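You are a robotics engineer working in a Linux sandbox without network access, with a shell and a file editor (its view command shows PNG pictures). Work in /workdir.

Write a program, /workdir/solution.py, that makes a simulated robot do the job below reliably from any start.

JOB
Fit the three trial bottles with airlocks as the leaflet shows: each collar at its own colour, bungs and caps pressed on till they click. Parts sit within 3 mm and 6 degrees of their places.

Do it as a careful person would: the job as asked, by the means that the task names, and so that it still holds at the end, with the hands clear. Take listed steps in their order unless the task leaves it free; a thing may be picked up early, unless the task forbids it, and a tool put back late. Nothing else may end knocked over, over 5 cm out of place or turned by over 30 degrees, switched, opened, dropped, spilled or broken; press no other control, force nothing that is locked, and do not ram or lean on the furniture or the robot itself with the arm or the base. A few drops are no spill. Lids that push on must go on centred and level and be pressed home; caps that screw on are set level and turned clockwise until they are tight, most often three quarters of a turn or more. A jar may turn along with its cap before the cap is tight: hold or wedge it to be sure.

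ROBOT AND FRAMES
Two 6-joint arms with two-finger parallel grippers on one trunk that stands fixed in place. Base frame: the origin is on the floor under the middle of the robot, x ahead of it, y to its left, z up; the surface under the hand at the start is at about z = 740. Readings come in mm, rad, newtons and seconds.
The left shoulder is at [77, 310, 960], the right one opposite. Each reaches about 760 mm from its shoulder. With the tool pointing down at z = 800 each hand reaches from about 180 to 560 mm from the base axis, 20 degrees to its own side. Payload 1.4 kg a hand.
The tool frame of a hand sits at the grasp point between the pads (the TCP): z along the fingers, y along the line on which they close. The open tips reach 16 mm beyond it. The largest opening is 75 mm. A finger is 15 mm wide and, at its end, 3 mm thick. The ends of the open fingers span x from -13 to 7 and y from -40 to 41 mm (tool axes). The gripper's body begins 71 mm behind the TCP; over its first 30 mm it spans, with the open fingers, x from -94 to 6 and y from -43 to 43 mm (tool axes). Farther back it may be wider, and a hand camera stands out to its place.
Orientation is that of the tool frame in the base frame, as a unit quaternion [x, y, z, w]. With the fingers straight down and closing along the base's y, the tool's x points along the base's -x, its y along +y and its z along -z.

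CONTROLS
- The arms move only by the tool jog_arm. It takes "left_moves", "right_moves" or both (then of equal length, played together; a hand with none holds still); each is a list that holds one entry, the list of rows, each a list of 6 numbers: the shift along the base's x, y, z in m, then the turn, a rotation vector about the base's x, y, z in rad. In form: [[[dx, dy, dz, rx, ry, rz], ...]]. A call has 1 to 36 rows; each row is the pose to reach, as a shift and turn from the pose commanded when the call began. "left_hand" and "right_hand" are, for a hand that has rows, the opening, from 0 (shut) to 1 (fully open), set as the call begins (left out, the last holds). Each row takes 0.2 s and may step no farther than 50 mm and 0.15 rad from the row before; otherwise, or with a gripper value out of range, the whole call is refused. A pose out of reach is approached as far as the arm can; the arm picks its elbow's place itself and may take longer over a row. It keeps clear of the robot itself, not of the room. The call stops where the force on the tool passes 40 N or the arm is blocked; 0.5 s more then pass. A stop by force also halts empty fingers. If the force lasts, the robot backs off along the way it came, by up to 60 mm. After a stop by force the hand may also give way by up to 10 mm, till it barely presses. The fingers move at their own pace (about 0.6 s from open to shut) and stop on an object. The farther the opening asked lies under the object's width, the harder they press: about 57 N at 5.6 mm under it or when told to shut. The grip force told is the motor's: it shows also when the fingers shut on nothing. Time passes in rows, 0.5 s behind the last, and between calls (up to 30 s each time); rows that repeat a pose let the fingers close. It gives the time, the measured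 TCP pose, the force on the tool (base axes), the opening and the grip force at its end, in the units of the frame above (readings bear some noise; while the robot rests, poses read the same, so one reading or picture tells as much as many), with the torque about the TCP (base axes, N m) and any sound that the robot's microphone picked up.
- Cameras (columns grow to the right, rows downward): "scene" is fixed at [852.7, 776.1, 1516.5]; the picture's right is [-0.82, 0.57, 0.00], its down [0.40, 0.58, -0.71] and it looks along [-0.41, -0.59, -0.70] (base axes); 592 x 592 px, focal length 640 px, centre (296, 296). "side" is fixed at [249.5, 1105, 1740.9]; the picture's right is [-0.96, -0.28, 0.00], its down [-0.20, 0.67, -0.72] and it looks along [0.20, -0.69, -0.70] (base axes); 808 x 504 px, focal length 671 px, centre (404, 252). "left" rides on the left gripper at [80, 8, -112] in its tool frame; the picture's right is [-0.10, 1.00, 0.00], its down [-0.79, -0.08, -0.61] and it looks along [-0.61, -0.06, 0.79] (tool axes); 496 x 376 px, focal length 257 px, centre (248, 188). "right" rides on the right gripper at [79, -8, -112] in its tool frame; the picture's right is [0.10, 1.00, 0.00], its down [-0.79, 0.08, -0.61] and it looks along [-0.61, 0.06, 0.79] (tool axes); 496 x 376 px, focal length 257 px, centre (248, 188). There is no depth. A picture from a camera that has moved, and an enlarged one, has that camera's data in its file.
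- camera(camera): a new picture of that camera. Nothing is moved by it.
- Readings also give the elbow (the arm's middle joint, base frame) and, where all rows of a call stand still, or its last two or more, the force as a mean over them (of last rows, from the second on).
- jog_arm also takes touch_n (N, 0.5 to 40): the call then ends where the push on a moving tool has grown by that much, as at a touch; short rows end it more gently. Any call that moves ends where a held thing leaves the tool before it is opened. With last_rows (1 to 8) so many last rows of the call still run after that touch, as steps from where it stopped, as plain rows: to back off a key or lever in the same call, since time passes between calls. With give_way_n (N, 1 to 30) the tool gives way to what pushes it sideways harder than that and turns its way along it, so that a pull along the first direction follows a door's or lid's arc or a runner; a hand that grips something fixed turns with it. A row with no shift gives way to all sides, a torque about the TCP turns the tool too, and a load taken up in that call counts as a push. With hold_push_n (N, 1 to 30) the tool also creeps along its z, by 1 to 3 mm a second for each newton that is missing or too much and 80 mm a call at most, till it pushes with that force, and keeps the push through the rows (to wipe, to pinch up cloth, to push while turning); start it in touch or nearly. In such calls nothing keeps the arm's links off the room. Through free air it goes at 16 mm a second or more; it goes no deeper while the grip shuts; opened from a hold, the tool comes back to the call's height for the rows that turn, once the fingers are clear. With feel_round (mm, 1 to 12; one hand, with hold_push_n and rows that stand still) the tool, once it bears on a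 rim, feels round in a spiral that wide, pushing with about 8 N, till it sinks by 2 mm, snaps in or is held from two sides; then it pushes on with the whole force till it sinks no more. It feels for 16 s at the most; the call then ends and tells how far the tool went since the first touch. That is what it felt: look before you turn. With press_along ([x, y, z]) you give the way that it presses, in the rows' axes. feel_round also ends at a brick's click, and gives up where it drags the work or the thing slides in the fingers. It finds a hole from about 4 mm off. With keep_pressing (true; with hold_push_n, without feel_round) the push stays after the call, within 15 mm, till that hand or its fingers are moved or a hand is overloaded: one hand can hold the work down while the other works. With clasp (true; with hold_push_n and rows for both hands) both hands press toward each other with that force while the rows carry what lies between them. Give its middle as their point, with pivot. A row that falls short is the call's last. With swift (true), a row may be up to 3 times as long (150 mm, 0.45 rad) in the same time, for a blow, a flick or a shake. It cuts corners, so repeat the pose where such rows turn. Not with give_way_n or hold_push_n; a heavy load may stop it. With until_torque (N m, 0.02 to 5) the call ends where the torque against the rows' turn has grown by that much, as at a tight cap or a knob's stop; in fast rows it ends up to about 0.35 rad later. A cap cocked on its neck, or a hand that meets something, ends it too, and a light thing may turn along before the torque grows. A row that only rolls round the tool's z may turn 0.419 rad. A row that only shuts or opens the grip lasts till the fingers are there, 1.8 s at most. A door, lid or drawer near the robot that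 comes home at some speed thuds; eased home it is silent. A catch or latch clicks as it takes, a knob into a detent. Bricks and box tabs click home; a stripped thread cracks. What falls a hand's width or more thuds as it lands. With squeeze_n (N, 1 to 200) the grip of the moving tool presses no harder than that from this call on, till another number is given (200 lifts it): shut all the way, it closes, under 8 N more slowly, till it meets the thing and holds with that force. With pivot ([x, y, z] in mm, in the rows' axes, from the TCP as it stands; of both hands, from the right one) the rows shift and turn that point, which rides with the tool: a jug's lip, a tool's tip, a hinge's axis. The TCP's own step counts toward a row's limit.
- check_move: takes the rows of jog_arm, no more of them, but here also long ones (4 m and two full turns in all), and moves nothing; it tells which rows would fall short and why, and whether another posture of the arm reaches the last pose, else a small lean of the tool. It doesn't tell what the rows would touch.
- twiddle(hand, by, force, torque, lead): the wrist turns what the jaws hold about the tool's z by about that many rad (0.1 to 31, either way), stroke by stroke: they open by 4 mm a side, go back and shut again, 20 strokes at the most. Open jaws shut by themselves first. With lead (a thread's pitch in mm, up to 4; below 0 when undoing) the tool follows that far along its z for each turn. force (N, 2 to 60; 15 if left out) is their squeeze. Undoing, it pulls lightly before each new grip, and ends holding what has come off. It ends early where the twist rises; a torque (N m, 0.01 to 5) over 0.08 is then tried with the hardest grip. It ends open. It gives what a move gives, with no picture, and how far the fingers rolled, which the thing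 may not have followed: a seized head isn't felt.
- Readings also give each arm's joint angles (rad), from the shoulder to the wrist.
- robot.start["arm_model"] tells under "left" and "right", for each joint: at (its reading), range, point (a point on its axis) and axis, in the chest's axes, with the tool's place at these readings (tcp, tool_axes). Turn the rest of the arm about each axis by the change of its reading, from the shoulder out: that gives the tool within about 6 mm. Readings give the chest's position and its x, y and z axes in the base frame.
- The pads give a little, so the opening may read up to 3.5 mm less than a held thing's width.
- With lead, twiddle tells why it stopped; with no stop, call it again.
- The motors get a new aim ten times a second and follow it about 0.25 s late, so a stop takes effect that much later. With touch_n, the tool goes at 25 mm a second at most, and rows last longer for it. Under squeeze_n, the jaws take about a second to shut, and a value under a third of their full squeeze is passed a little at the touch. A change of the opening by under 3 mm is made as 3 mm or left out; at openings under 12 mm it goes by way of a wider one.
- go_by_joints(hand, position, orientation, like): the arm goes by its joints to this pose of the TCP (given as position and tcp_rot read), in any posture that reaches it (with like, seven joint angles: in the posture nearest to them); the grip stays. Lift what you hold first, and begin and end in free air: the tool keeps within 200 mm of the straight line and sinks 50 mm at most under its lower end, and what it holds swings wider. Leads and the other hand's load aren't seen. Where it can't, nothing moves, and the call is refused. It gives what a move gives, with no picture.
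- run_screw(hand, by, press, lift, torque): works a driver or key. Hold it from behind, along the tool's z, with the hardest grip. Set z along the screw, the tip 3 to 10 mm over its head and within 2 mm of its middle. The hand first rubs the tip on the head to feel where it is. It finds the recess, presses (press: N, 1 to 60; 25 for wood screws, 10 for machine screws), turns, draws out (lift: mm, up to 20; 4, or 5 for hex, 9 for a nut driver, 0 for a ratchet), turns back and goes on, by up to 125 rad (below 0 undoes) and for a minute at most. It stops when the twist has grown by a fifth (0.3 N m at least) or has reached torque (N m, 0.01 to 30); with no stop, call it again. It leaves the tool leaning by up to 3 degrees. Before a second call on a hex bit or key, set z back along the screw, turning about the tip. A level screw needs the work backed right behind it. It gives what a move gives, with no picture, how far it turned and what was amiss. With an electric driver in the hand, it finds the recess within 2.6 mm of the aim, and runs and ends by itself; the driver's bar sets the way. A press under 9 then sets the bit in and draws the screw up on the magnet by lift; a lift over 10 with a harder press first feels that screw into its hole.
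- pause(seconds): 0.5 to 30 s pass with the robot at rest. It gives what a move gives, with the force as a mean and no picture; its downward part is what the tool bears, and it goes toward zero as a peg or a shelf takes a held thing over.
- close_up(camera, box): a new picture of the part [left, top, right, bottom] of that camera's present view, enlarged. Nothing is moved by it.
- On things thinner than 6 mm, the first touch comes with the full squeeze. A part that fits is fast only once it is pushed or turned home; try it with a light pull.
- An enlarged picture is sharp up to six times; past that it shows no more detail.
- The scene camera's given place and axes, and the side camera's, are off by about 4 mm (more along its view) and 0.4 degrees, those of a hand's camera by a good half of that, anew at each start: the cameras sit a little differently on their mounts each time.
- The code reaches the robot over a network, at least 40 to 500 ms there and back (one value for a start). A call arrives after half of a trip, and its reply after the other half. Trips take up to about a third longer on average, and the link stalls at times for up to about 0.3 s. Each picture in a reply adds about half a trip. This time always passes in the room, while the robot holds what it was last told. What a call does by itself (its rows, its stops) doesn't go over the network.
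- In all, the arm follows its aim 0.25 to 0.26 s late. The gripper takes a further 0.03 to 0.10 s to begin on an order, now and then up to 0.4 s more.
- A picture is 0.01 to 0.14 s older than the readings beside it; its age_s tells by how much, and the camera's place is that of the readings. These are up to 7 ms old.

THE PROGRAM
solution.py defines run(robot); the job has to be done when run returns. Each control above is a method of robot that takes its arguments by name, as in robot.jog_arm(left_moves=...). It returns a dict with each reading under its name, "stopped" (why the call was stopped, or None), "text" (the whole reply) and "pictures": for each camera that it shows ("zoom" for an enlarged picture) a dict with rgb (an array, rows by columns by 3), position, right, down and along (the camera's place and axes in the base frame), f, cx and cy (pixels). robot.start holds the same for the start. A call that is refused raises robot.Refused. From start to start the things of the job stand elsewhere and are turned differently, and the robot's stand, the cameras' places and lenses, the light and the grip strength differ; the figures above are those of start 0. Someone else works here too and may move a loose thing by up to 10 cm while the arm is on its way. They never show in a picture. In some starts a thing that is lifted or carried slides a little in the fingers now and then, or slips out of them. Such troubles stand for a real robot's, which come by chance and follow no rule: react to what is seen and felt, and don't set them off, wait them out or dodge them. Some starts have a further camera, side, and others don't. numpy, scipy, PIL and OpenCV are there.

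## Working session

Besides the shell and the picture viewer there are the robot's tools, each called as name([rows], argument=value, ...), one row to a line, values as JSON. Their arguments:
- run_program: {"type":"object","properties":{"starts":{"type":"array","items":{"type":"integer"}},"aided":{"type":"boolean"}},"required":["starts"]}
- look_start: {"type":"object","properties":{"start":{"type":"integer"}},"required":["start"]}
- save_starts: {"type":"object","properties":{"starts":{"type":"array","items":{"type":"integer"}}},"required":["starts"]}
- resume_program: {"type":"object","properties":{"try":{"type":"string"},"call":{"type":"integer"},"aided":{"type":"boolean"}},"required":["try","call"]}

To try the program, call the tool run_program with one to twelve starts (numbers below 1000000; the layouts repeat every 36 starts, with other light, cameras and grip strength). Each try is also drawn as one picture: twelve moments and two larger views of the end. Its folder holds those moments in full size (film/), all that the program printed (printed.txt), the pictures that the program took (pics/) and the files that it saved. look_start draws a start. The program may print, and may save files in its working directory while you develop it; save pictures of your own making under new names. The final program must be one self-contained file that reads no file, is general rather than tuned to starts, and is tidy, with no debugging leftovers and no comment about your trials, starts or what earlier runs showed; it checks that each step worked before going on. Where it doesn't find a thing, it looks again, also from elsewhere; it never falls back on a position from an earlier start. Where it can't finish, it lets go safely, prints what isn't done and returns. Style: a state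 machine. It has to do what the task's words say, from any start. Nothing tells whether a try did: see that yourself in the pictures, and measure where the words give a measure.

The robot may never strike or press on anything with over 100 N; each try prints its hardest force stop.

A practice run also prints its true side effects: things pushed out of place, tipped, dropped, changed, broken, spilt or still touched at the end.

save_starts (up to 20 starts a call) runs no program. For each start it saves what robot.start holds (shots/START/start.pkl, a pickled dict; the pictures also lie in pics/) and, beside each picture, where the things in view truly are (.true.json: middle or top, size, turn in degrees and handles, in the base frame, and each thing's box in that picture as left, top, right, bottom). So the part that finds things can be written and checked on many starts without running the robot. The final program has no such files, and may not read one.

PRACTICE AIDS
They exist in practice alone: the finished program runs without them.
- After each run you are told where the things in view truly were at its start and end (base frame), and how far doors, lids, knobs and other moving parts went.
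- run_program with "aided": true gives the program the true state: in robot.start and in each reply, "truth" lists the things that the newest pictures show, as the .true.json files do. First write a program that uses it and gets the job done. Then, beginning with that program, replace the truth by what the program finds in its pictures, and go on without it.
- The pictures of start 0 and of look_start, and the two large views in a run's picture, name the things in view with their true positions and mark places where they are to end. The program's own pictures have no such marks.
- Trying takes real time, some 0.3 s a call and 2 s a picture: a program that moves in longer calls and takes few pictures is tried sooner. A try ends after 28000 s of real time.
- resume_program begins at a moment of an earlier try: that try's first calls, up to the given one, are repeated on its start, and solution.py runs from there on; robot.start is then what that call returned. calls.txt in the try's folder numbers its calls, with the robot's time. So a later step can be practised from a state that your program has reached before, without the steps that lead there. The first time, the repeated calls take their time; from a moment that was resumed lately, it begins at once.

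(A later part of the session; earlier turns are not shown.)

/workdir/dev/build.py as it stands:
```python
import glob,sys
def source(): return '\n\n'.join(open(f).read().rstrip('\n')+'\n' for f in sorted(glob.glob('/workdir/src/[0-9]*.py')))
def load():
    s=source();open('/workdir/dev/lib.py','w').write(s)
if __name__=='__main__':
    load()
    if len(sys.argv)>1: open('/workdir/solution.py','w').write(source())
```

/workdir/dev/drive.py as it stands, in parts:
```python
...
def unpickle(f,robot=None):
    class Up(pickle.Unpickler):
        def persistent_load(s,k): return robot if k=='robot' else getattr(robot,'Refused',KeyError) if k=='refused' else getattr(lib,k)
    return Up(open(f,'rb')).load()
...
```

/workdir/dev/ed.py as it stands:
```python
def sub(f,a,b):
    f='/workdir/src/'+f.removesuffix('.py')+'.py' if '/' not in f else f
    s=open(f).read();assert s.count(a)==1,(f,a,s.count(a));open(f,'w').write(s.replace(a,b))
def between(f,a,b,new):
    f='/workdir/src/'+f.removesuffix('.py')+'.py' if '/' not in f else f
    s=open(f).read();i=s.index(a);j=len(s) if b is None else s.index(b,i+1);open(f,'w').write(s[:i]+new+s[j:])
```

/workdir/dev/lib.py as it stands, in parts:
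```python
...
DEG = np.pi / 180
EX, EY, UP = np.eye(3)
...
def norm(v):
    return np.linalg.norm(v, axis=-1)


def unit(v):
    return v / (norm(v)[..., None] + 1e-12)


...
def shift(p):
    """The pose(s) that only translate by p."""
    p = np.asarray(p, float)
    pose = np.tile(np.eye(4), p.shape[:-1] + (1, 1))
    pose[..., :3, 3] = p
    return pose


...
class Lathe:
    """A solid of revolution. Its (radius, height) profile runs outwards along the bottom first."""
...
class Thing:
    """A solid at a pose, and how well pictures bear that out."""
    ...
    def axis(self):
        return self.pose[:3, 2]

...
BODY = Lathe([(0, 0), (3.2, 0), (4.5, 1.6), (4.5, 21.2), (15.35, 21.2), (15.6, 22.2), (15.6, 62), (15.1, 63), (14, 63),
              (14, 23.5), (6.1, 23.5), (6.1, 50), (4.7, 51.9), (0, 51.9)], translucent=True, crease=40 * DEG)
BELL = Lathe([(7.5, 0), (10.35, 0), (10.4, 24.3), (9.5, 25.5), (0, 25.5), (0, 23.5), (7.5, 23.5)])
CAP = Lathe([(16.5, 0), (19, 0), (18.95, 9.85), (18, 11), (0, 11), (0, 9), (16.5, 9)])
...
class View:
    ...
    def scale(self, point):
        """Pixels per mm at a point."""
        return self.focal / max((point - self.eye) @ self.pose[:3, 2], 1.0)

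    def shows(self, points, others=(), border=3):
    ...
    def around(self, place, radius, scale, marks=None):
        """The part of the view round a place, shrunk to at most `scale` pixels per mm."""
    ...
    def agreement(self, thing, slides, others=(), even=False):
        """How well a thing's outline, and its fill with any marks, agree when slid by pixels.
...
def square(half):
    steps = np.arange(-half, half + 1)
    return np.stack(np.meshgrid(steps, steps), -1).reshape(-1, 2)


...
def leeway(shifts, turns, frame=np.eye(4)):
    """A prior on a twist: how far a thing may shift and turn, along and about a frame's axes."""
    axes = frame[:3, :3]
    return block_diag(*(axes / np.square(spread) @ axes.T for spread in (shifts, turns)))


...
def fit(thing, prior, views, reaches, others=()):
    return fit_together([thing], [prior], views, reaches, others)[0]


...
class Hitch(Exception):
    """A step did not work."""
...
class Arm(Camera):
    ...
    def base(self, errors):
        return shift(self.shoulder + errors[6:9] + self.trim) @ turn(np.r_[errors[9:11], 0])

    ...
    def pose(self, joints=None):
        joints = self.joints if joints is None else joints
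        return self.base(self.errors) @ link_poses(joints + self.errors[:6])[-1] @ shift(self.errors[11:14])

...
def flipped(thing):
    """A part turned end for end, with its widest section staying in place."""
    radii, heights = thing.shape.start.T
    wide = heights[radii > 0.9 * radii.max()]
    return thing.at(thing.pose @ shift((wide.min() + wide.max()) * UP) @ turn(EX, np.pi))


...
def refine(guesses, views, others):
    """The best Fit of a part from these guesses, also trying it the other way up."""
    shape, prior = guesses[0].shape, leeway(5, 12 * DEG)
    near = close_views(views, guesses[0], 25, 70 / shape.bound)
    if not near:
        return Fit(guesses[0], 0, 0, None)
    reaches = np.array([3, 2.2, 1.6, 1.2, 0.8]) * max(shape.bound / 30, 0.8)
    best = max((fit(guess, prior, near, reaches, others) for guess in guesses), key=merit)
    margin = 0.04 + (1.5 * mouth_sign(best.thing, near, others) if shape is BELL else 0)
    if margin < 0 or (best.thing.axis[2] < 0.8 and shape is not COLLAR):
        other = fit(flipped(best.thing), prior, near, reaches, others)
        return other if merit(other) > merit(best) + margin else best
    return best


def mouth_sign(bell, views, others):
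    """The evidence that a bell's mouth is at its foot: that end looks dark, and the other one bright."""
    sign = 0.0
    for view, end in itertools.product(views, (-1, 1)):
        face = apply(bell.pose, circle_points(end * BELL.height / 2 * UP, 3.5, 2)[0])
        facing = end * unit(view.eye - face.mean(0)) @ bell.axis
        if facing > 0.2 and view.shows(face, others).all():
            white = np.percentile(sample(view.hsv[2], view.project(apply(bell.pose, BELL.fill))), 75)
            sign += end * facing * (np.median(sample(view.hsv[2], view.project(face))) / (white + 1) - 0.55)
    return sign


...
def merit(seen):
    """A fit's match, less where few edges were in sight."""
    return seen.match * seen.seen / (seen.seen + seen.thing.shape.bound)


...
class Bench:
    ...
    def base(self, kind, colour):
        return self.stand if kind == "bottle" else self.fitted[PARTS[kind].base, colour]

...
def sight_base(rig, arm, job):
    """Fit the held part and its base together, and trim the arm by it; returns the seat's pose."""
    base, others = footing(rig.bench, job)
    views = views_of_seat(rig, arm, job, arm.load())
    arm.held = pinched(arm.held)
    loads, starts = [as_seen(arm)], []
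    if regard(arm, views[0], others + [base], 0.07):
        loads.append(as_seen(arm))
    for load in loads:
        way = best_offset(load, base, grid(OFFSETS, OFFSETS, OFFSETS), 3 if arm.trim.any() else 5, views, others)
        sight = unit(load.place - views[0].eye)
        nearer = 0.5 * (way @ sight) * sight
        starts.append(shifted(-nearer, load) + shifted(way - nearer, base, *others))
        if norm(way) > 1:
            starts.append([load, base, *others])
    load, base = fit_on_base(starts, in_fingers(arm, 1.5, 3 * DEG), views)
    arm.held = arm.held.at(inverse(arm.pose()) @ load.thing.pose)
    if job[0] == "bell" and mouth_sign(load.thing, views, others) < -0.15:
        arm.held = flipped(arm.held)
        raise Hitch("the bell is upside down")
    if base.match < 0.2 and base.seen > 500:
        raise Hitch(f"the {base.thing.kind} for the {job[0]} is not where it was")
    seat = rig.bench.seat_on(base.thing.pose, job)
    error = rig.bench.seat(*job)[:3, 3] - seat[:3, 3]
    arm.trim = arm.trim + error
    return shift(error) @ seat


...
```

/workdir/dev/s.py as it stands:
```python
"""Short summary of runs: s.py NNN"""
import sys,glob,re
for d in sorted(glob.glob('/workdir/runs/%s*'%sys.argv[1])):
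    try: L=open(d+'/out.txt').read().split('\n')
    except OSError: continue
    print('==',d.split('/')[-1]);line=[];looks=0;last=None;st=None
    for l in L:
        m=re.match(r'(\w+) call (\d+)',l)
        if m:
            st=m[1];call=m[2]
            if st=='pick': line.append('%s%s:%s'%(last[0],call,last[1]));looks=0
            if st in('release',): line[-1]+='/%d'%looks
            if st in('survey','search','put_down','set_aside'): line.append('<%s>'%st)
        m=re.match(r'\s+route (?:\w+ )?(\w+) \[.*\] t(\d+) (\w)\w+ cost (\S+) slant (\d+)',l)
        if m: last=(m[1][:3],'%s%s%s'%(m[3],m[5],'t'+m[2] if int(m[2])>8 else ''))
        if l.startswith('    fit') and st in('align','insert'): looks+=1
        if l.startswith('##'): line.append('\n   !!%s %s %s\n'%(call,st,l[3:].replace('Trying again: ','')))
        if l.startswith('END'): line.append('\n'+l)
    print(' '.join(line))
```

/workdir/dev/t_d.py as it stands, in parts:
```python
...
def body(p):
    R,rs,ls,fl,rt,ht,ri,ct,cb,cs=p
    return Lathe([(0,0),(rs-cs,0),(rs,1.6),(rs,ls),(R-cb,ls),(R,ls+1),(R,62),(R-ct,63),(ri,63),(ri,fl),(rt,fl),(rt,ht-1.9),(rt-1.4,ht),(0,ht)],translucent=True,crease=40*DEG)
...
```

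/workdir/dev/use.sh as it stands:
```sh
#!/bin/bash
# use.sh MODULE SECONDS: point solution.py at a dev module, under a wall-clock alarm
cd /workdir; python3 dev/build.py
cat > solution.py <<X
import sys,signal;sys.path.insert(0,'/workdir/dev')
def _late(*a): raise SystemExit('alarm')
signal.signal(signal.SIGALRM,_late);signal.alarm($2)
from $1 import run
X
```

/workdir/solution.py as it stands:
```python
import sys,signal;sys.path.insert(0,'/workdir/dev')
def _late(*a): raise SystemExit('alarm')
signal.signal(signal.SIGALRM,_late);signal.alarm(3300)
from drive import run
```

View /workdir/tmp/m.jpg

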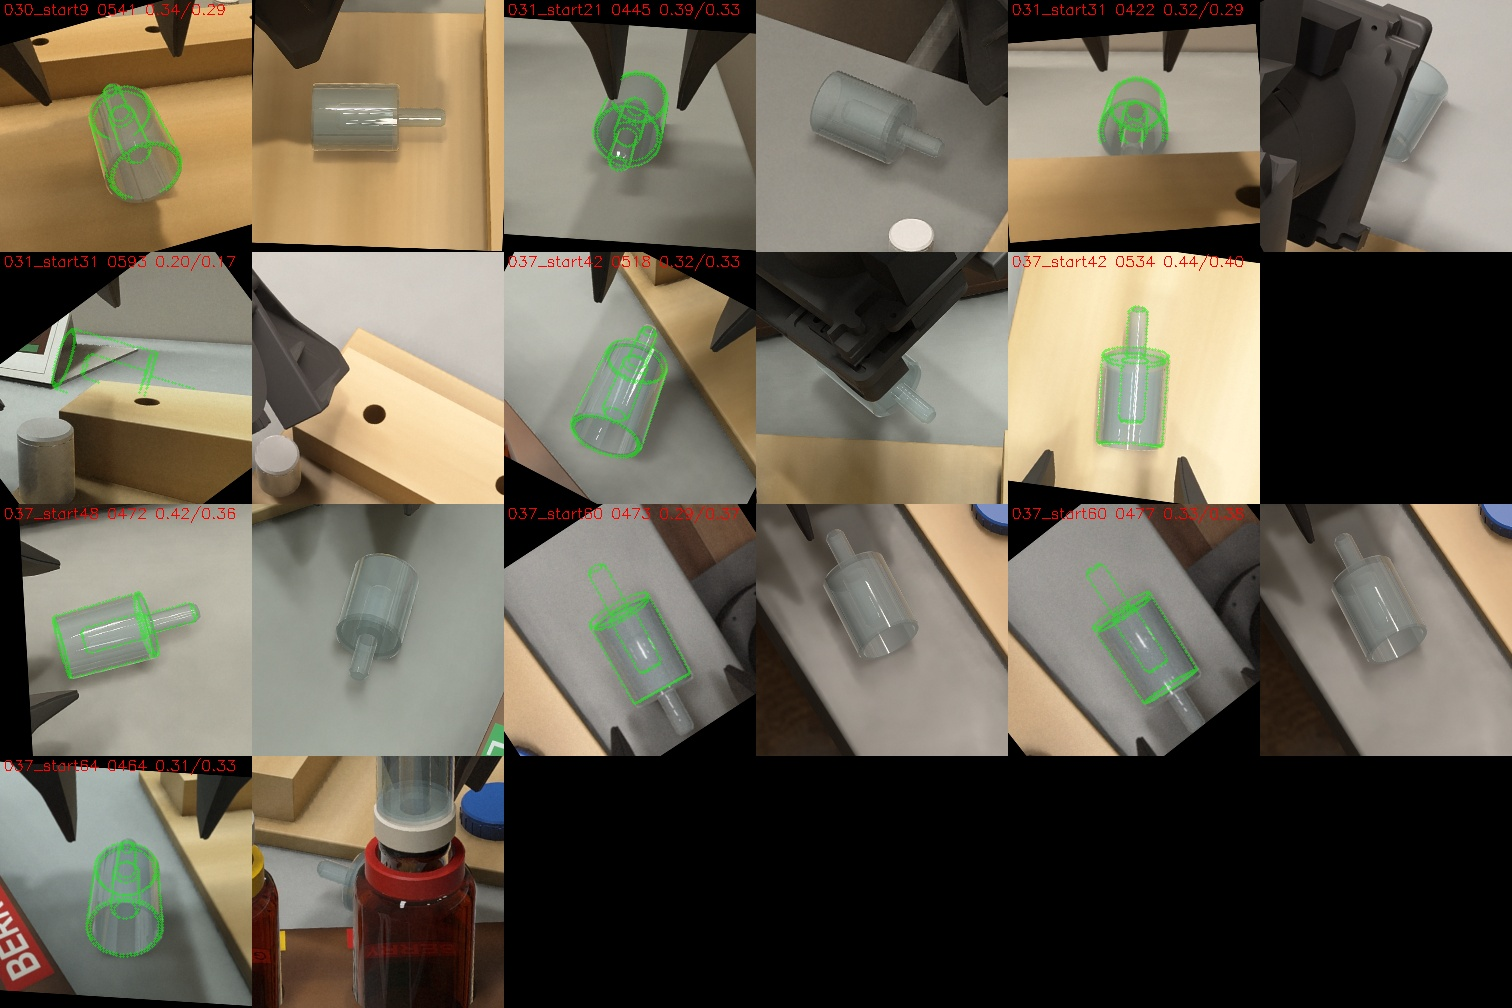

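```bash
cd /workdir/dev; cat > t_flip2.py <<'E'
from drive import *
import glob
R=[]
for f in sorted(glob.glob('/workdir/runs/03[17]*/ov/*_align_body.pkl')):
    th,F,V,O=unpickle(f);t=F[0].thing
    b=merit(fit(flipped(t),leeway(3,6*DEG),V,(3,2,1.5,1,.7,.5),list(O)+[F[1].thing]))
    R.append((b-merit(F[0]),merit(F[0]),f.split('/')[3],f.split('/')[-1][:4]))
R.sort();print(len(R));[print('%.2f %.2f %s %s'%r) for r in R[::15]+R[-9:]]
E
python3 t_flip2.py
```

```text
92
-0.22 0.54 037_start61 0496
-0.10 0.39 031_start21 0376
-0.06 0.38 037_start67 0428
-0.05 0.36 031_start9 0420
-0.03 0.34 031_start9 0509
0.00 0.43 031_start8 0569
0.06 0.22 037_start60 0496
0.02 0.24 037_start60 0490
0.03 0.36 031_start12 0372
0.03 0.37 031_start12 0364
0.04 0.37 031_start12 0403
0.04 0.39 037_start42 0500
0.05 0.36 031_start12 0368
0.05 0.35 037_start64 0446
0.06 0.22 037_start60 0496
0.22 0.20 037_start60 0487
```

```bash
cd /workdir/dev; cat > t_flip2.py <<'E'
from drive import *
import glob
STEM=Lathe([(0,0),(3.2,0),(4.5,1.6),(4.5,18),(0,18)])
def stem_sign(body,views,others):
    sign=0
    for view in views:
        side_on=norm(np.cross(unit(view.eye-body.place),body.axis))
        coarse=view.around(body.place,75,2.5);slides=square(int((1+view.doubt)*coarse.scale(body.place)))
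        for way,end in((1,body),(-1,flipped(body))):
            stem=Thing('stem',STEM,end.pose@shift((STEM.height-BODY.height)/2*UP))
            sign+=way*side_on**4*coarse.agreement(stem,slides,others).max()
    return sign
for pat in('approach','align'):
  R=[]
  for f in sorted(glob.glob('/workdir/runs/03[017]*/ov/*_%s_body.pkl'%pat)):
    th,F,V,O=unpickle(f);t=F[0].thing
    if pat=='approach' and t.axis[2]>0.8 or F[0].seen<400: continue
    R.append((stem_sign(t,V,list(O)+[x.thing for x in F[1:]]),merit(F[0]),f.split('/')[3],f.split('/')[-1][:4]))
  R.sort();print(pat,len(R),np.percentile([r[0] for r in R],[25,50,75]).round(2).tolist());[print('%.2f %.2f %s %s'%r) for r in R[:10]]
E
python3 t_flip2.py
```

```text
approach 35 [0.05, 0.21, 0.37]
-0.63 0.29 037_start60 0473
-0.58 0.32 037_start60 0477
-0.06 0.38 031_start31 0422
-0.02 0.49 037_start67 0502
0.00 0.39 031_start9 0492
0.01 0.32 031_start31 0531
0.02 0.39 037_start60 0670
0.03 0.41 031_start9 0488
0.05 0.32 030_start9 0541
0.05 0.29 037_start64 0464
align 126 [0.41, 0.53, 0.58]
-0.41 0.20 037_start60 0487
-0.19 0.22 037_start60 0493
-0.16 0.24 037_start60 0490
-0.09 0.22 037_start60 0496
0.06 0.35 037_start60 0538
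0.13 0.36 037_start60 0542
0.13 0.34 031_start9 0509
0.14 0.39 037_start60 0534
0.17 0.40 030_start9 0569
0.22 0.35 031_start9 0505
```

```bash
cd /workdir/dev; cat > e.py <<'E'
from ed import *
sub('20_shapes','BELL = Lathe','STEM = Lathe([(0, 0), (3.2, 0), (4.5, 1.6), (4.5, 18), (0, 18)])\nBELL = Lathe')
sub('50_finding','''    margin = 0.04 + (1.5 * mouth_sign(best.thing, near, others) if shape is BELL else 0)
''','''    margin = 0.06 + 1.5 * foot_sign(best.thing, near, others)
''')
sub('50_finding','def mouth_sign(','''def foot_sign(thing, views, others):
    """For parts whose outline is much the same either way up, the evidence that the foot is at the right end."""
    test = {"bell": mouth_sign, "body": stem_sign}.get(thing.kind)
    return test(thing, views, others) if test else 0.0


def stem_sign(body, views, others):
    """The evidence that a body's stem is at its foot, from the side views that show both ends."""
    stems = [Thing("stem", STEM, end.pose @ shift((STEM.height - BODY.height) / 2 * UP)) for end in (body, flipped(body))]
    sign = 0.0
    for view in views:
        if all(view.shows(stem.corners, others).mean() > 0.6 for stem in stems):
            coarse = view.around(body.place, 75, 2.5)
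            slides = square(int((1 + view.doubt) * coarse.scale(body.place)))
            foot, head = (coarse.agreement(stem, slides, others).max() for stem in stems)
            sign += 0.6 * (foot - head) * norm(np.cross(unit(view.eye - body.place), body.axis)) ** 4
    return sign


def mouth_sign(''')
sub('75_looking','''    if job[0] == "bell" and mouth_sign(load.thing, views, others) < -0.15:
        arm.held = flipped(arm.held)
        raise Hitch("the bell is upside down")
''','''    if foot_sign(load.thing, views, others + [base.thing] * (job[0] == "body")) < -0.15:
        arm.held = flipped(arm.held)
        raise Hitch(f"the {job[0]} is upside down")
''')
E
python3 e.py; python3 build.py; cat > t_flip2.py <<'E'
from drive import *
import glob
for pat in('approach','align','insert'):
  R=[]
  for f in sorted(glob.glob('/workdir/runs/03[017]*/ov/*_%s_body.pkl'%pat)):
    th,F,V,O=unpickle(f);t=F[0].thing
    if F[0].seen<400: continue
    R.append((stem_sign(t,V,list(O)+[x.thing for x in F[1:]]),merit(F[0]),f.split('/')[3],f.split('/')[-1][:4],t.axis[2]))
  R.sort();print(pat,len(R),np.percentile([r[0] for r in R],[25,50,75]).round(2).tolist());[print('%.2f %.2f %s %s %.1f'%r) for r in R[:7]]
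E
python3 t_flip2.py
```

```text
approach 74 [0.0, 0.04, 0.12]
-0.38 0.29 037_start60 0473 0.0
-0.35 0.32 037_start60 0477 -0.0
-0.00 0.40 037_start67 0451 1.0
0.00 0.18 031_start31 0593 0.2
0.00 0.32 031_start31 0531 0.0
0.00 0.33 030_start21 0524 1.0
0.00 0.37 037_start42 0490 1.0
align 126 [0.0, 0.11, 0.17]
-0.29 0.20 037_start60 0487 1.0
-0.12 0.22 037_start60 0493 1.0
-0.10 0.24 037_start60 0490 1.0
-0.06 0.22 037_start60 0496 1.0
0.00 0.30 030_start3 0384 1.0
0.00 0.31 030_start3 0381 1.0
0.00 0.33 030_start12 0373 1.0
insert 99 [0.0, 0.0, 0.0]
0.00 0.21 037_start60 0499 1.0
0.00 0.29 037_start60 0502 1.0
0.00 0.30 030_start3 0393 1.0
0.00 0.30 030_start3 0390 1.0
0.00 0.30 031_start9 0445 1.0
0.00 0.31 030_start9 0491 1.0
0.00 0.31 030_start3 0424 1.0
```

```bash
cd /workdir/dev; sed -i 's/sign += 0.6 \* (foot - head)/sign += (foot - head)/' ../src/50_finding.py; ./use.sh drive 3300
```

```text
(no output)
```

run_program(starts=[63,65,66,68,69,70], aided=true)

```text
start 63: the program ran to its end; ended at 1465 s after 728 calls; force stops 0; side effects: none; picture: runs/038_start63/film.png
truly, at the start (base frame, mm): trial bottle stand middle [502.0, 170.0, 755.0], turned -174.0 degrees; amber bottle middle [616.0, 596.0, 800.0], turned -12.0 degrees; red collar middle [522.0, 489.0, 755.0], turned -95.0 degrees; airlock body middle [436.0, -113.0, 765.0], turned 175.0 degrees; airlock bell middle [530.0, 59.0, 763.0], turned -34.0 degrees; amber bottle middle [620.0, 457.0, 800.0], turned -59.0 degrees; yellow collar middle [488.0, 366.0, 753.0], turned 178.0 degrees; airlock body middle [667.0, -17.0, 771.0], turned -86.0 degrees; airlock bell middle [324.0, -139.0, 750.0], turned 130.0 degrees; amber bottle middle [694.0, 373.0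, 765.0], turned -102.0 degrees; green collar middle [542.0, 607.0, 755.0], turned 110.0 degrees; airlock body middle [622.0, -173.0, 771.0], turned 130.0 degrees; airlock bell middle [641.0, -96.0, 750.0], turned -95.0 degrees; bung middle [339.0, 546.0, 752.0], turned 177.0 degrees; airlock cap middle [443.0, 54.0, 755.0], turned 133.0 degrees; bung middle [449.0, 446.0, 762.0], turned -143.0 degrees
truly, at the end (base frame, mm): trial bottle stand middle [502.0, 170.0, 755.0], turned -174.0 degrees; amber bottle middle [587.0, 175.0, 800.0], turned -67.0 degrees; red collar middle [587.0, 176.0, 835.0], turned -119.0 degrees; airlock body middle [587.0, 175.0, 872.0], turned 112.0 degrees; airlock bell middle [419.0, 157.0, 882.0], turned -43.0 degrees; amber bottle middle [420.0, 157.0, 800.0], turned -105.0 degrees; yellow collar middle [503.0, 164.0, 835.0], turned -125.0 degrees; airlock body middle [503.0, 165.0, 872.0], turned -35.0 degrees; airlock bell middle [587.0, 175.0, 882.0], turned 137.0 degrees; amber bottle middle [503.0, 165.0, 800.0], turned -102.0 degrees; green collar middle [421.0, 157.0, 835.0], turned -10.0 degrees; airlock body middle [419.0, 157.0, 872.0], turned 165.0 degrees; airlock bell middle [503.0, 164.0, 882.0], turned -54.0 degrees; bung middle [587.0, 175.0, 850.0], turned 155.0 degrees; airlock cap middle [503.0, 165.0, 901.0], turned 138.0 degrees; bung middle [503.0, 165.0, 850.0], turned -168.0 degrees
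Trying again: the bottle slipped out of the grip.

start 65: the program ran to its end; ended at 1215 s after 678 calls; force stops 0; side effects: none; picture: runs/038_start65/film.png
truly, at the start (base frame, mm): trial bottle stand middle [372.0, 260.0, 755.0], turned 122.0 degrees; amber bottle middle [606.0, 630.0, 765.0], turned -86.0 degrees; red collar middle [419.0, 546.0, 755.0], turned -87.0 degrees; airlock body middle [612.0, 74.0, 755.0], turned -88.0 degrees; airlock bell middle [571.0, -112.0, 753.0], turned -128.0 degrees; amber bottle middle [504.0, 550.0, 800.0], turned -87.0 degrees; yellow collar middle [442.0, 462.0, 755.0], turned 103.0 degrees; airlock body middle [406.0, 32.0, 765.0], turned 91.0 degrees; airlock bell middle [551.0, -36.0, 753.0], turned -79.0 degrees; amber bottle middle [508.0, 468.0, 800.0], turned -87.0 degrees; green collar middle [450.0, 635.0, 755.0], turned 0.0 degrees; airlock body middle [407.0, -93.0, 781.0], turned -4.0 degrees; airlock bell middle [263.0, 25.0, 753.0], turned -37.0 degrees; bung middle [299.0, 681.0, 754.0], turned -22.0 degrees; airlock cap middle [315.0, 75.0, 755.0], turned -70.0 degrees; bung middle [244.0, 595.0, 752.0], turned 149.0 degrees
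truly, at the end (base frame, mm): trial bottle stand middle [372.0, 260.0, 755.0], turned 122.0 degrees; amber bottle middle [368.0, 258.0, 800.0], turned -38.0 degrees; red collar middle [413.0, 187.0, 835.0], turned -130.0 degrees; airlock body middle [368.0, 259.0, 872.0], turned -28.0 degrees; airlock bell middle [322.0, 330.0, 882.0], turned -81.0 degrees; amber bottle middle [323.0, 329.0, 800.0], turned -100.0 degrees; yellow collar middle [367.0, 257.0, 835.0], turned 77.0 degrees; airlock body middle [323.0, 329.0, 872.0], turned 18.0 degrees; airlock bell middle [411.0, 188.0, 882.0], turned -91.0 degrees; amber bottle middle [412.0, 187.0, 800.0], turned -115.0 degrees; green collar middle [323.0, 328.0, 835.0], turned 78.0 degrees; airlock body middle [412.0, 187.0, 872.0], turned 28.0 degrees; airlock bell middle [368.0, 258.0, 882.0], turned 25.0 degrees; bung middle [412.0, 187.0, 850.0], turned -118.0 degrees; airlock cap middle [412.0, 187.0, 901.0], turned -37.0 degrees; bung middle [323.0, 329.0, 850.0], turned 107.0 degrees

start 66: the program ran to its end; ended at 1591 s after 782 calls; force stops 0; side effects: none; picture: runs/038_start66/film.png
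truly, at the start (base frame, mm): trial bottle stand middle [427.0, 286.0, 755.0], turned 150.0 degrees; amber bottle middle [589.0, 730.0, 765.0], turned -36.0 degrees; red collar middle [403.0, 545.0, 755.0], turned -90.0 degrees; airlock body middle [490.0, -143.0, 771.0], turned -115.0 degrees; airlock bell middle [423.0, -142.0, 753.0], turned 36.0 degrees; amber bottle middle [562.0, 525.0, 790.0], turned 119.0 degrees; yellow collar middle [403.0, 465.0, 755.0], turned -90.0 degrees; airlock body middle [407.0, -33.0, 765.0], turned 88.0 degrees; airlock bell middle [568.0, 20.0, 753.0], turned 146.0 degrees; amber bottle middle [488.0, 463.0, 800.0], turned -90.0 degrees; green collar middle [454.0, 628.0, 755.0], turned -158.0 degrees; airlock body middle [288.0, -82.0, 781.0], turned 180.0 degrees; airlock bell middle [519.0, -22.0, 763.0], turned -34.0 degrees; bung middle [310.0, 660.0, 762.0], turned -37.0 degrees; airlock cap middle [360.0, -1.0, 755.0], turned -25.0 degrees; bung middle [307.0, 601.0, 762.0], turned 81.0 degrees
truly, at the end (base frame, mm): trial bottle stand middle [427.0, 285.0, 755.0], turned 150.0 degrees; amber bottle middle [351.0, 323.0, 800.0], turned -72.0 degrees; red collar middle [498.0, 240.0, 835.0], turned -120.0 degrees; airlock body middle [424.0, 281.0, 872.0], turned -71.0 degrees; airlock bell middle [423.0, 281.0, 882.0], turned 47.0 degrees; amber bottle middle [497.0, 240.0, 800.0], turned 57.0 degrees; yellow collar middle [423.0, 283.0, 835.0], turned 149.0 degrees; airlock body middle [497.0, 240.0, 872.0], turned -81.0 degrees; airlock bell middle [497.0, 239.0, 882.0], turned 175.0 degrees; amber bottle middle [424.0, 282.0, 800.0], turned -121.0 degrees; green collar middle [353.0, 323.0, 835.0], turned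 50.0 degrees; airlock body middle [352.0, 323.0, 872.0], turned -106.0 degrees; airlock bell middle [353.0, 323.0, 882.0], turned 56.0 degrees; bung middle [424.0, 282.0, 850.0], turned -100.0 degrees; airlock cap middle [352.0, 323.0, 901.0], turned -72.0 degrees; bung middle [497.0, 240.0, 850.0], turned 35.0 degrees
Trying again: the cap is not where it was.
Trying again: the cap is not where it was.

start 68: the program ran to its end; ended at 1271 s after 704 calls; force stops 0; side effects: none; picture: runs/038_start68/film.png
truly, at the start (base frame, mm): trial bottle stand middle [513.0, 154.0, 755.0], turned -166.0 degrees; amber bottle middle [648.0, 510.0, 790.0], turned 136.0 degrees; red collar middle [507.0, 383.0, 755.0], turned -83.0 degrees; airlock body middle [507.0, -240.0, 765.0], turned 87.0 degrees; airlock bell middle [333.0, -103.0, 753.0], turned -66.0 degrees; amber bottle middle [627.0, 420.0, 800.0], turned 46.0 degrees; yellow collar middle [516.0, 303.0, 755.0], turned -83.0 degrees; airlock body middle [398.0, -38.0, 771.0], turned -3.0 degrees; airlock bell middle [349.0, -149.0, 753.0], turned 70.0 degrees; amber bottle middle [714.0, 312.0, 765.0], turned 111.0 degrees; green collar middle [490.0, 470.0, 755.0], turned -44.0 degrees; airlock body middle [666.0, -123.0, 771.0], turned -147.0 degrees; airlock bell middle [506.0, -74.0, 763.0], turned 177.0 degrees; bung middle [384.0, 446.0, 762.0], turned 126.0 degrees; airlock cap middle [428.0, -95.0, 755.0], turned -90.0 degrees; bung middle [402.0, 365.0, 762.0], turned -155.0 degrees
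truly, at the end (base frame, mm): trial bottle stand middle [514.0, 154.0, 755.0], turned -166.0 degrees; amber bottle middle [434.0, 128.0, 800.0], turned 107.0 degrees; red collar middle [597.0, 171.0, 835.0], turned -114.0 degrees; airlock body middle [596.0, 171.0, 872.0], turned -61.0 degrees; airlock bell middle [433.0, 128.0, 882.0], turned -21.0 degrees; amber bottle middle [514.0, 151.0, 800.0], turned 15.0 degrees; yellow collar middle [514.0, 150.0, 835.0], turned -98.0 degrees; airlock body middle [434.0, 128.0, 872.0], turned 13.0 degrees; airlock bell middle [514.0, 150.0, 882.0], turned 114.0 degrees; amber bottle middle [596.0, 171.0, 800.0], turned 141.0 degrees; green collar middle [435.0, 128.0, 835.0], turned 60.0 degrees; airlock body middle [514.0, 150.0, 872.0], turned -118.0 degrees; airlock bell middle [596.0, 170.0, 882.0], turned -154.0 degrees; bung middle [434.0, 128.0, 850.0], turned 81.0 degrees; airlock cap middle [596.0, 171.0, 901.0], turned -28.0 degrees; bung middle [514.0, 151.0, 850.0], turned -172.0 degrees

start 69: the program ran to its end; ended at 1479 s after 796 calls; force stops 0; side effects: none; picture: runs/038_start69/film.png
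truly, at the start (base frame, mm): trial bottle stand middle [290.0, 217.0, 755.0], turned 165.0 degrees; amber bottle middle [380.0, 594.0, 800.0], turned 0.0 degrees; red collar middle [320.0, 502.0, 755.0], turned -62.0 degrees; airlock body middle [499.0, -180.0, 771.0], turned -132.0 degrees; airlock bell middle [434.0, -183.0, 753.0], turned 16.0 degrees; amber bottle middle [534.0, 478.0, 765.0], turned 101.0 degrees; yellow collar middle [326.0, 432.0, 755.0], turned 87.0 degrees; airlock body middle [519.0, -61.0, 771.0], turned -101.0 degrees; airlock bell middle [203.0, -17.0, 753.0], turned 142.0 degrees; amber bottle middle [528.0, 426.0, 785.0], turned 171.0 degrees; green collar middle [303.0, 609.0, 755.0], turned -54.0 degrees; airlock body middle [396.0, -9.0, 781.0], turned 176.0 degrees; airlock bell middle [492.0, 22.0, 763.0], turned 146.0 degrees; bung middle [182.0, 534.0, 754.0], turned 102.0 degrees; airlock cap middle [329.0, -42.0, 755.0], turned -107.0 degrees; bung middle [227.0, 456.0, 762.0], turned -96.0 degrees
truly, at the end (base frame, mm): trial bottle stand middle [290.0, 217.0, 755.0], turned 165.0 degrees; amber bottle middle [370.0, 192.0, 800.0], turned -91.0 degrees; red collar middle [371.0, 192.0, 835.0], turned -122.0 degrees; airlock body middle [208.0, 235.0, 872.0], turned -59.0 degrees; airlock bell middle [208.0, 235.0, 882.0], turned 19.0 degrees; amber bottle middle [208.0, 235.0, 800.0], turned -63.0 degrees; yellow collar middle [291.0, 213.0, 835.0], turned 39.0 degrees; airlock body middle [289.0, 214.0, 872.0], turned -85.0 degrees; airlock bell middle [289.0, 213.0, 882.0], turned -113.0 degrees; amber bottle middle [289.0, 214.0, 800.0], turned -170.0 degrees; green collar middle [208.0, 236.0, 835.0], turned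 -66.0 degrees; airlock body middle [370.0, 193.0, 872.0], turned 159.0 degrees; airlock bell middle [370.0, 193.0, 882.0], turned 130.0 degrees; bung middle [289.0, 214.0, 850.0], turned -39.0 degrees; airlock cap middle [289.0, 214.0, 901.0], turned -77.0 degrees; bung middle [370.0, 192.0, 850.0], turned 159.0 degrees
Trying again: the left arm was stopped on its way.
Trying again: the left arm was stopped on its way.
Trying again: the cap did not click.
Trying again: the cap did not click.

start 70: the program ran to its end; ended at 1900 s after 1069 calls; force stops 3, the hardest at 45 N; side effects: trial lock0 on the floor; picture: runs/038_start70/film.png
truly, at the start (base frame, mm): trial bottle stand middle [431.0, 209.0, 755.0], turned -128.0 degrees; amber bottle middle [585.0, 617.0, 765.0], turned 95.0 degrees; red collar middle [402.0, 502.0, 755.0], turned -84.0 degrees; airlock body middle [581.0, -70.0, 781.0], turned 1.0 degrees; airlock bell middle [621.0, 30.0, 753.0], turned -3.0 degrees; amber bottle middle [564.0, 497.0, 790.0], turned -74.0 degrees; yellow collar middle [409.0, 422.0, 755.0], turned -84.0 degrees; airlock body middle [632.0, -30.0, 771.0], turned 84.0 degrees; airlock bell middle [303.0, 43.0, 753.0], turned 171.0 degrees; amber bottle middle [629.0, 422.0, 765.0], turned -88.0 degrees; green collar middle [394.0, 581.0, 755.0], turned -84.0 degrees; airlock body middle [590.0, -153.0, 771.0], turned 147.0 degrees; airlock bell middle [625.0, -77.0, 753.0], turned -21.0 degrees; bung middle [298.0, 605.0, 762.0], turned -120.0 degrees; airlock cap middle [421.0, -2.0, 755.0], turned -32.0 degrees; bung middle [302.0, 483.0, 762.0], turned 3.0 degrees
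truly, at the end (base frame, mm): trial bottle stand middle [430.0, 209.0, 755.0], turned -129.0 degrees; amber bottle middle [485.0, 271.0, 800.0], turned 13.0 degrees; red collar middle [486.0, 271.0, 835.0], turned -6.0 degrees; airlock body middle [13.0, 962.0, 16.0], turned -132.0 degrees; airlock bell middle [485.0, 271.0, 882.0], turned 23.0 degrees; amber bottle middle [433.0, 206.0, 800.0], turned -136.0 degrees; yellow collar middle [434.0, 205.0, 835.0], turned -40.0 degrees; airlock body middle [485.0, 272.0, 872.0], turned 100.0 degrees; airlock bell middle [382.0, 141.0, 882.0], turned -168.0 degrees; amber bottle middle [382.0, 141.0, 800.0], turned -23.0 degrees; green collar middle [381.0, 141.0, 835.0], turned 174.0 degrees; airlock body middle [382.0, 141.0, 872.0], turned -178.0 degrees; airlock bell middle [434.0, 205.0, 875.0], turned -22.0 degrees; bung middle [382.0, 141.0, 850.0], turned 156.0 degrees; airlock cap middle [433.0, 207.0, 885.0], turned 5.0 degrees; bung middle [485.0, 271.0, 850.0], turned -52.0 degrees
Trying again: the bottle is not where it was.
Trying again: the bottle could not be aimed at its seat.
Trying again: the bell is not in its seat.
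Trying again: the bell sits askew.
Trying again: the cap did not click.
Trying again: the cap did not click.
Trying again: the cap did not click.
Not known to be home: the cap at the yellow label.
```

```bash
cd /workdir/dev; python3 s.py 038
```

```text
== 038_start63
<survey> bot83:l35 
   !!83 pick the bottle slipped out of the grip.
 <search> bot101:l35/4 bot128:l45/4 bot154:l127t90 <put_down> bot168:l65t92/4 col195:l24t21/4 col221:l23/8 col265:l35/4 bun291:l11/3 bun328:l11/3 bun363:l35/4 bod404:r45/4 bod437:r54/4 bod474:r78t90/4 bel505:l23/3 bel535:l90t88/3 bel564:r123t86 <put_down> bel582:l78t89/4 cap620:l11/3 cap653:l23/3 cap692:l36t19/4 
END fitted 18 hitches 0 real=1543 cpu=378
== 038_start65
<survey> bot82:l11/4 bot108:l11/5 bot145:l118t89 <put_down> bot165:l54t91/4 col190:l0/4 col215:l0/4 col239:l0/5 bun265:l0/3 bun296:l0/3 bun328:l65t61/3 bod364:l23/4 bod394:l65t90/5 bod431:l118t89 <put_down> bod452:l65t89/4 bel485:l11/3 bel514:l35/3 bel543:l45/3 cap573:l11/3 cap609:l11/4 cap649:l11/3 
END fitted 18 hitches 0 real=1348 cpu=299
== 038_start66
<survey> bot83:l11/4 bot109:l35/11 bot161:l139t91 <put_down> bot182:r54t89 <put_down> bot200:l11/4 col227:l0/4 col252:l0/4 col278:l11/4 bun305:l0/3 bun344:l11/3 bun378:l11/4 bod415:l11/5 bod448:l45/4 bod478:l65t89/5 bel514:l35/3 bel543:l35/5 bel592:r23 <put_down> bel608:l11/3 
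   !!629 approach the cap is not where it was.
 <search> 
   !!640 approach the cap is not where it was.
 <search> cap658:l36t27/4 cap693:l11/6 cap739:l36t17/7 
END fitted 18 hitches 0 real=1642 cpu=371
== 038_start68
<survey> bot80:l35/7 bot120:l45/4 bot146:l126t89 <put_down> bot167:l65t91/5 col197:l0/4 col218:l11/5 col247:l35/5 bun275:l11/4 bun311:l23/4 bun349:l35/4 bod385:l11/4 bod418:r54/5 bod456:r77t89 <put_down> bod472:l65t90/4 bel503:l23/4 bel536:l23/3 bel565:l35/4 cap599:r36t24/3 cap634:l23/4 cap672:l35/4 
END fitted 18 hitches 0 real=1410 cpu=282
== 038_start69
<survey> bot80:l0/6 bot112:l93t61 <put_down> bot127:l65t91 <put_down> bot144:l0/3 bot173:l102t90 <put_down> bot188:l45t90/6 col214:l0/4 col240:l0/5 col269:l11/4 bun296:l0/3 bun333:l36t62/3 bun370:l23/3 
   !!389 press the left arm was stopped on its way.
 
   !!393 press the left arm was stopped on its way.
 bod414:l11/4 bod451:l23/4 bod482:r35/12 bel537:l11/3 bel568:r35/4 bel598:l11/5 cap635:l0/3 cap671:l11/3 cap708:r36t25/15 
   !!764 press the cap did not click.
 
   !!774 press the cap did not click.
 
END fitted 18 hitches 0 real=1569 cpu=337
== 038_start70
<survey> 
   !!77 approach the bottle is not where it was.
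 <search> bot93:l35 
   !!112 align the bottle could not be aimed at its seat.
 <set_aside> <put_down> <survey> bot196:l78t89/4 bot227:l118t89 <put_down> bot245:r53t90/4 bot274:l118t89 <put_down> bot291:l65t90/4 col317:l0/4 col341:l0/4 col367:l0/4 bun391:l11/3 bun428:l11/4 bun466:l11/5 bod509:r35/4 bod544:l45/4 bod577:l45/4 bel610:l11/3 bel640:l35/5 
   !!669 check the bell is not in its seat.
 <search> <survey> bel730:r54/3 
   !!753 check the bell sits askew.
 <survey> bel806:l11/3 bel835:l78t88/4 cap874:l11/3 cap911:l11/3 
   !!934 press the cap did not click.
 
   !!955 press the cap did not click.
 
   !!971 press the cap did not click.
 <survey> cap1031:l35/4 
   !!1068 finish Not known to be home: the cap at the yellow label.
 
END fitted 18 hitches 0 real=1977 cpu=437
```

```bash
cd /workdir; ls; ls dev src 2>/dev/null; ls dev/src; cat dev/use.sh; cat dev/o.sh; cat solution.py
```

```text
dev
pics
runs
shots
solution.py
src
start0
tmp
dev:
__pycache__
beam.py
build.py
cal1.py
cal2.py
collect.py
data.py
drive.py
e.py
ed.py
exp1.py
fit0.py
hand1.py
hand2.py
kin0.py
leaf.py
lib.py
m.py
m1.py
o.sh
own1.py
own2.py
own3.py
play.py
play2.py
play3.py
plot.py
probe1.py
probe2.py
probe3.py
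prof.py
prof2.py
s.py
st.py
t_b.py
t_bad.py
t_c.py
t_close.py
t_d.py
t_far.py
t_far2.py
t_far3.py
t_flip.py
t_flip2.py
t_furn.py
t_hyp.py
t_inf.py
t_mouth.py
t_osc.py
t_parts.py
t_press.py
t_press2.py
t_rel.py
t_route.py
t_stand.py
t_stand2.py
t_stiff.py
t_vp.py
t_x.py
tools_montage.py
tools_truth.py
top.py
trace1.py
trace2.py
use.sh
util.py
v1.py
z.py

src:
00_head.py
10_geometry.py
20_shapes.py
30_vision.py
40_robot.py
50_finding.py
55_bench.py
60_planning.py
65_grasping.py
70_rig.py
75_looking.py
80_job.py
#!/bin/bash
# use.sh MODULE SECONDS: point solution.py at a dev module, under a wall-clock alarm
cd /workdir; python3 dev/build.py
cat > solution.py <<X
import sys,signal;sys.path.insert(0,'/workdir/dev')
def _late(*a): raise SystemExit('alarm')
signal.signal(signal.SIGALRM,_late);signal.alarm($2)
from $1 import run
X
#!/bin/bash
# o.sh RUN FROM TO [all]
awk -v a=$2 -v b=$3 '/^[a-z_]+ call/{c=$3} c>=a&&c<=b' /workdir/runs/$1/out.txt | grep -v "^\(approach\|choose\|recover\|watch\|carry\) call" | sed 's/ t=.*//;s/  */ /g' | if [ -z "$4" ]; then grep -v "^ jog .*[0-9]$"; else cat; fi | cut -c1-190
import sys,signal;sys.path.insert(0,'/workdir/dev')
def _late(*a): raise SystemExit('alarm')
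signal.signal(signal.SIGALRM,_late);signal.alarm(3300)
from drive import runls: cannot access 'dev/src': No such file or directory
```

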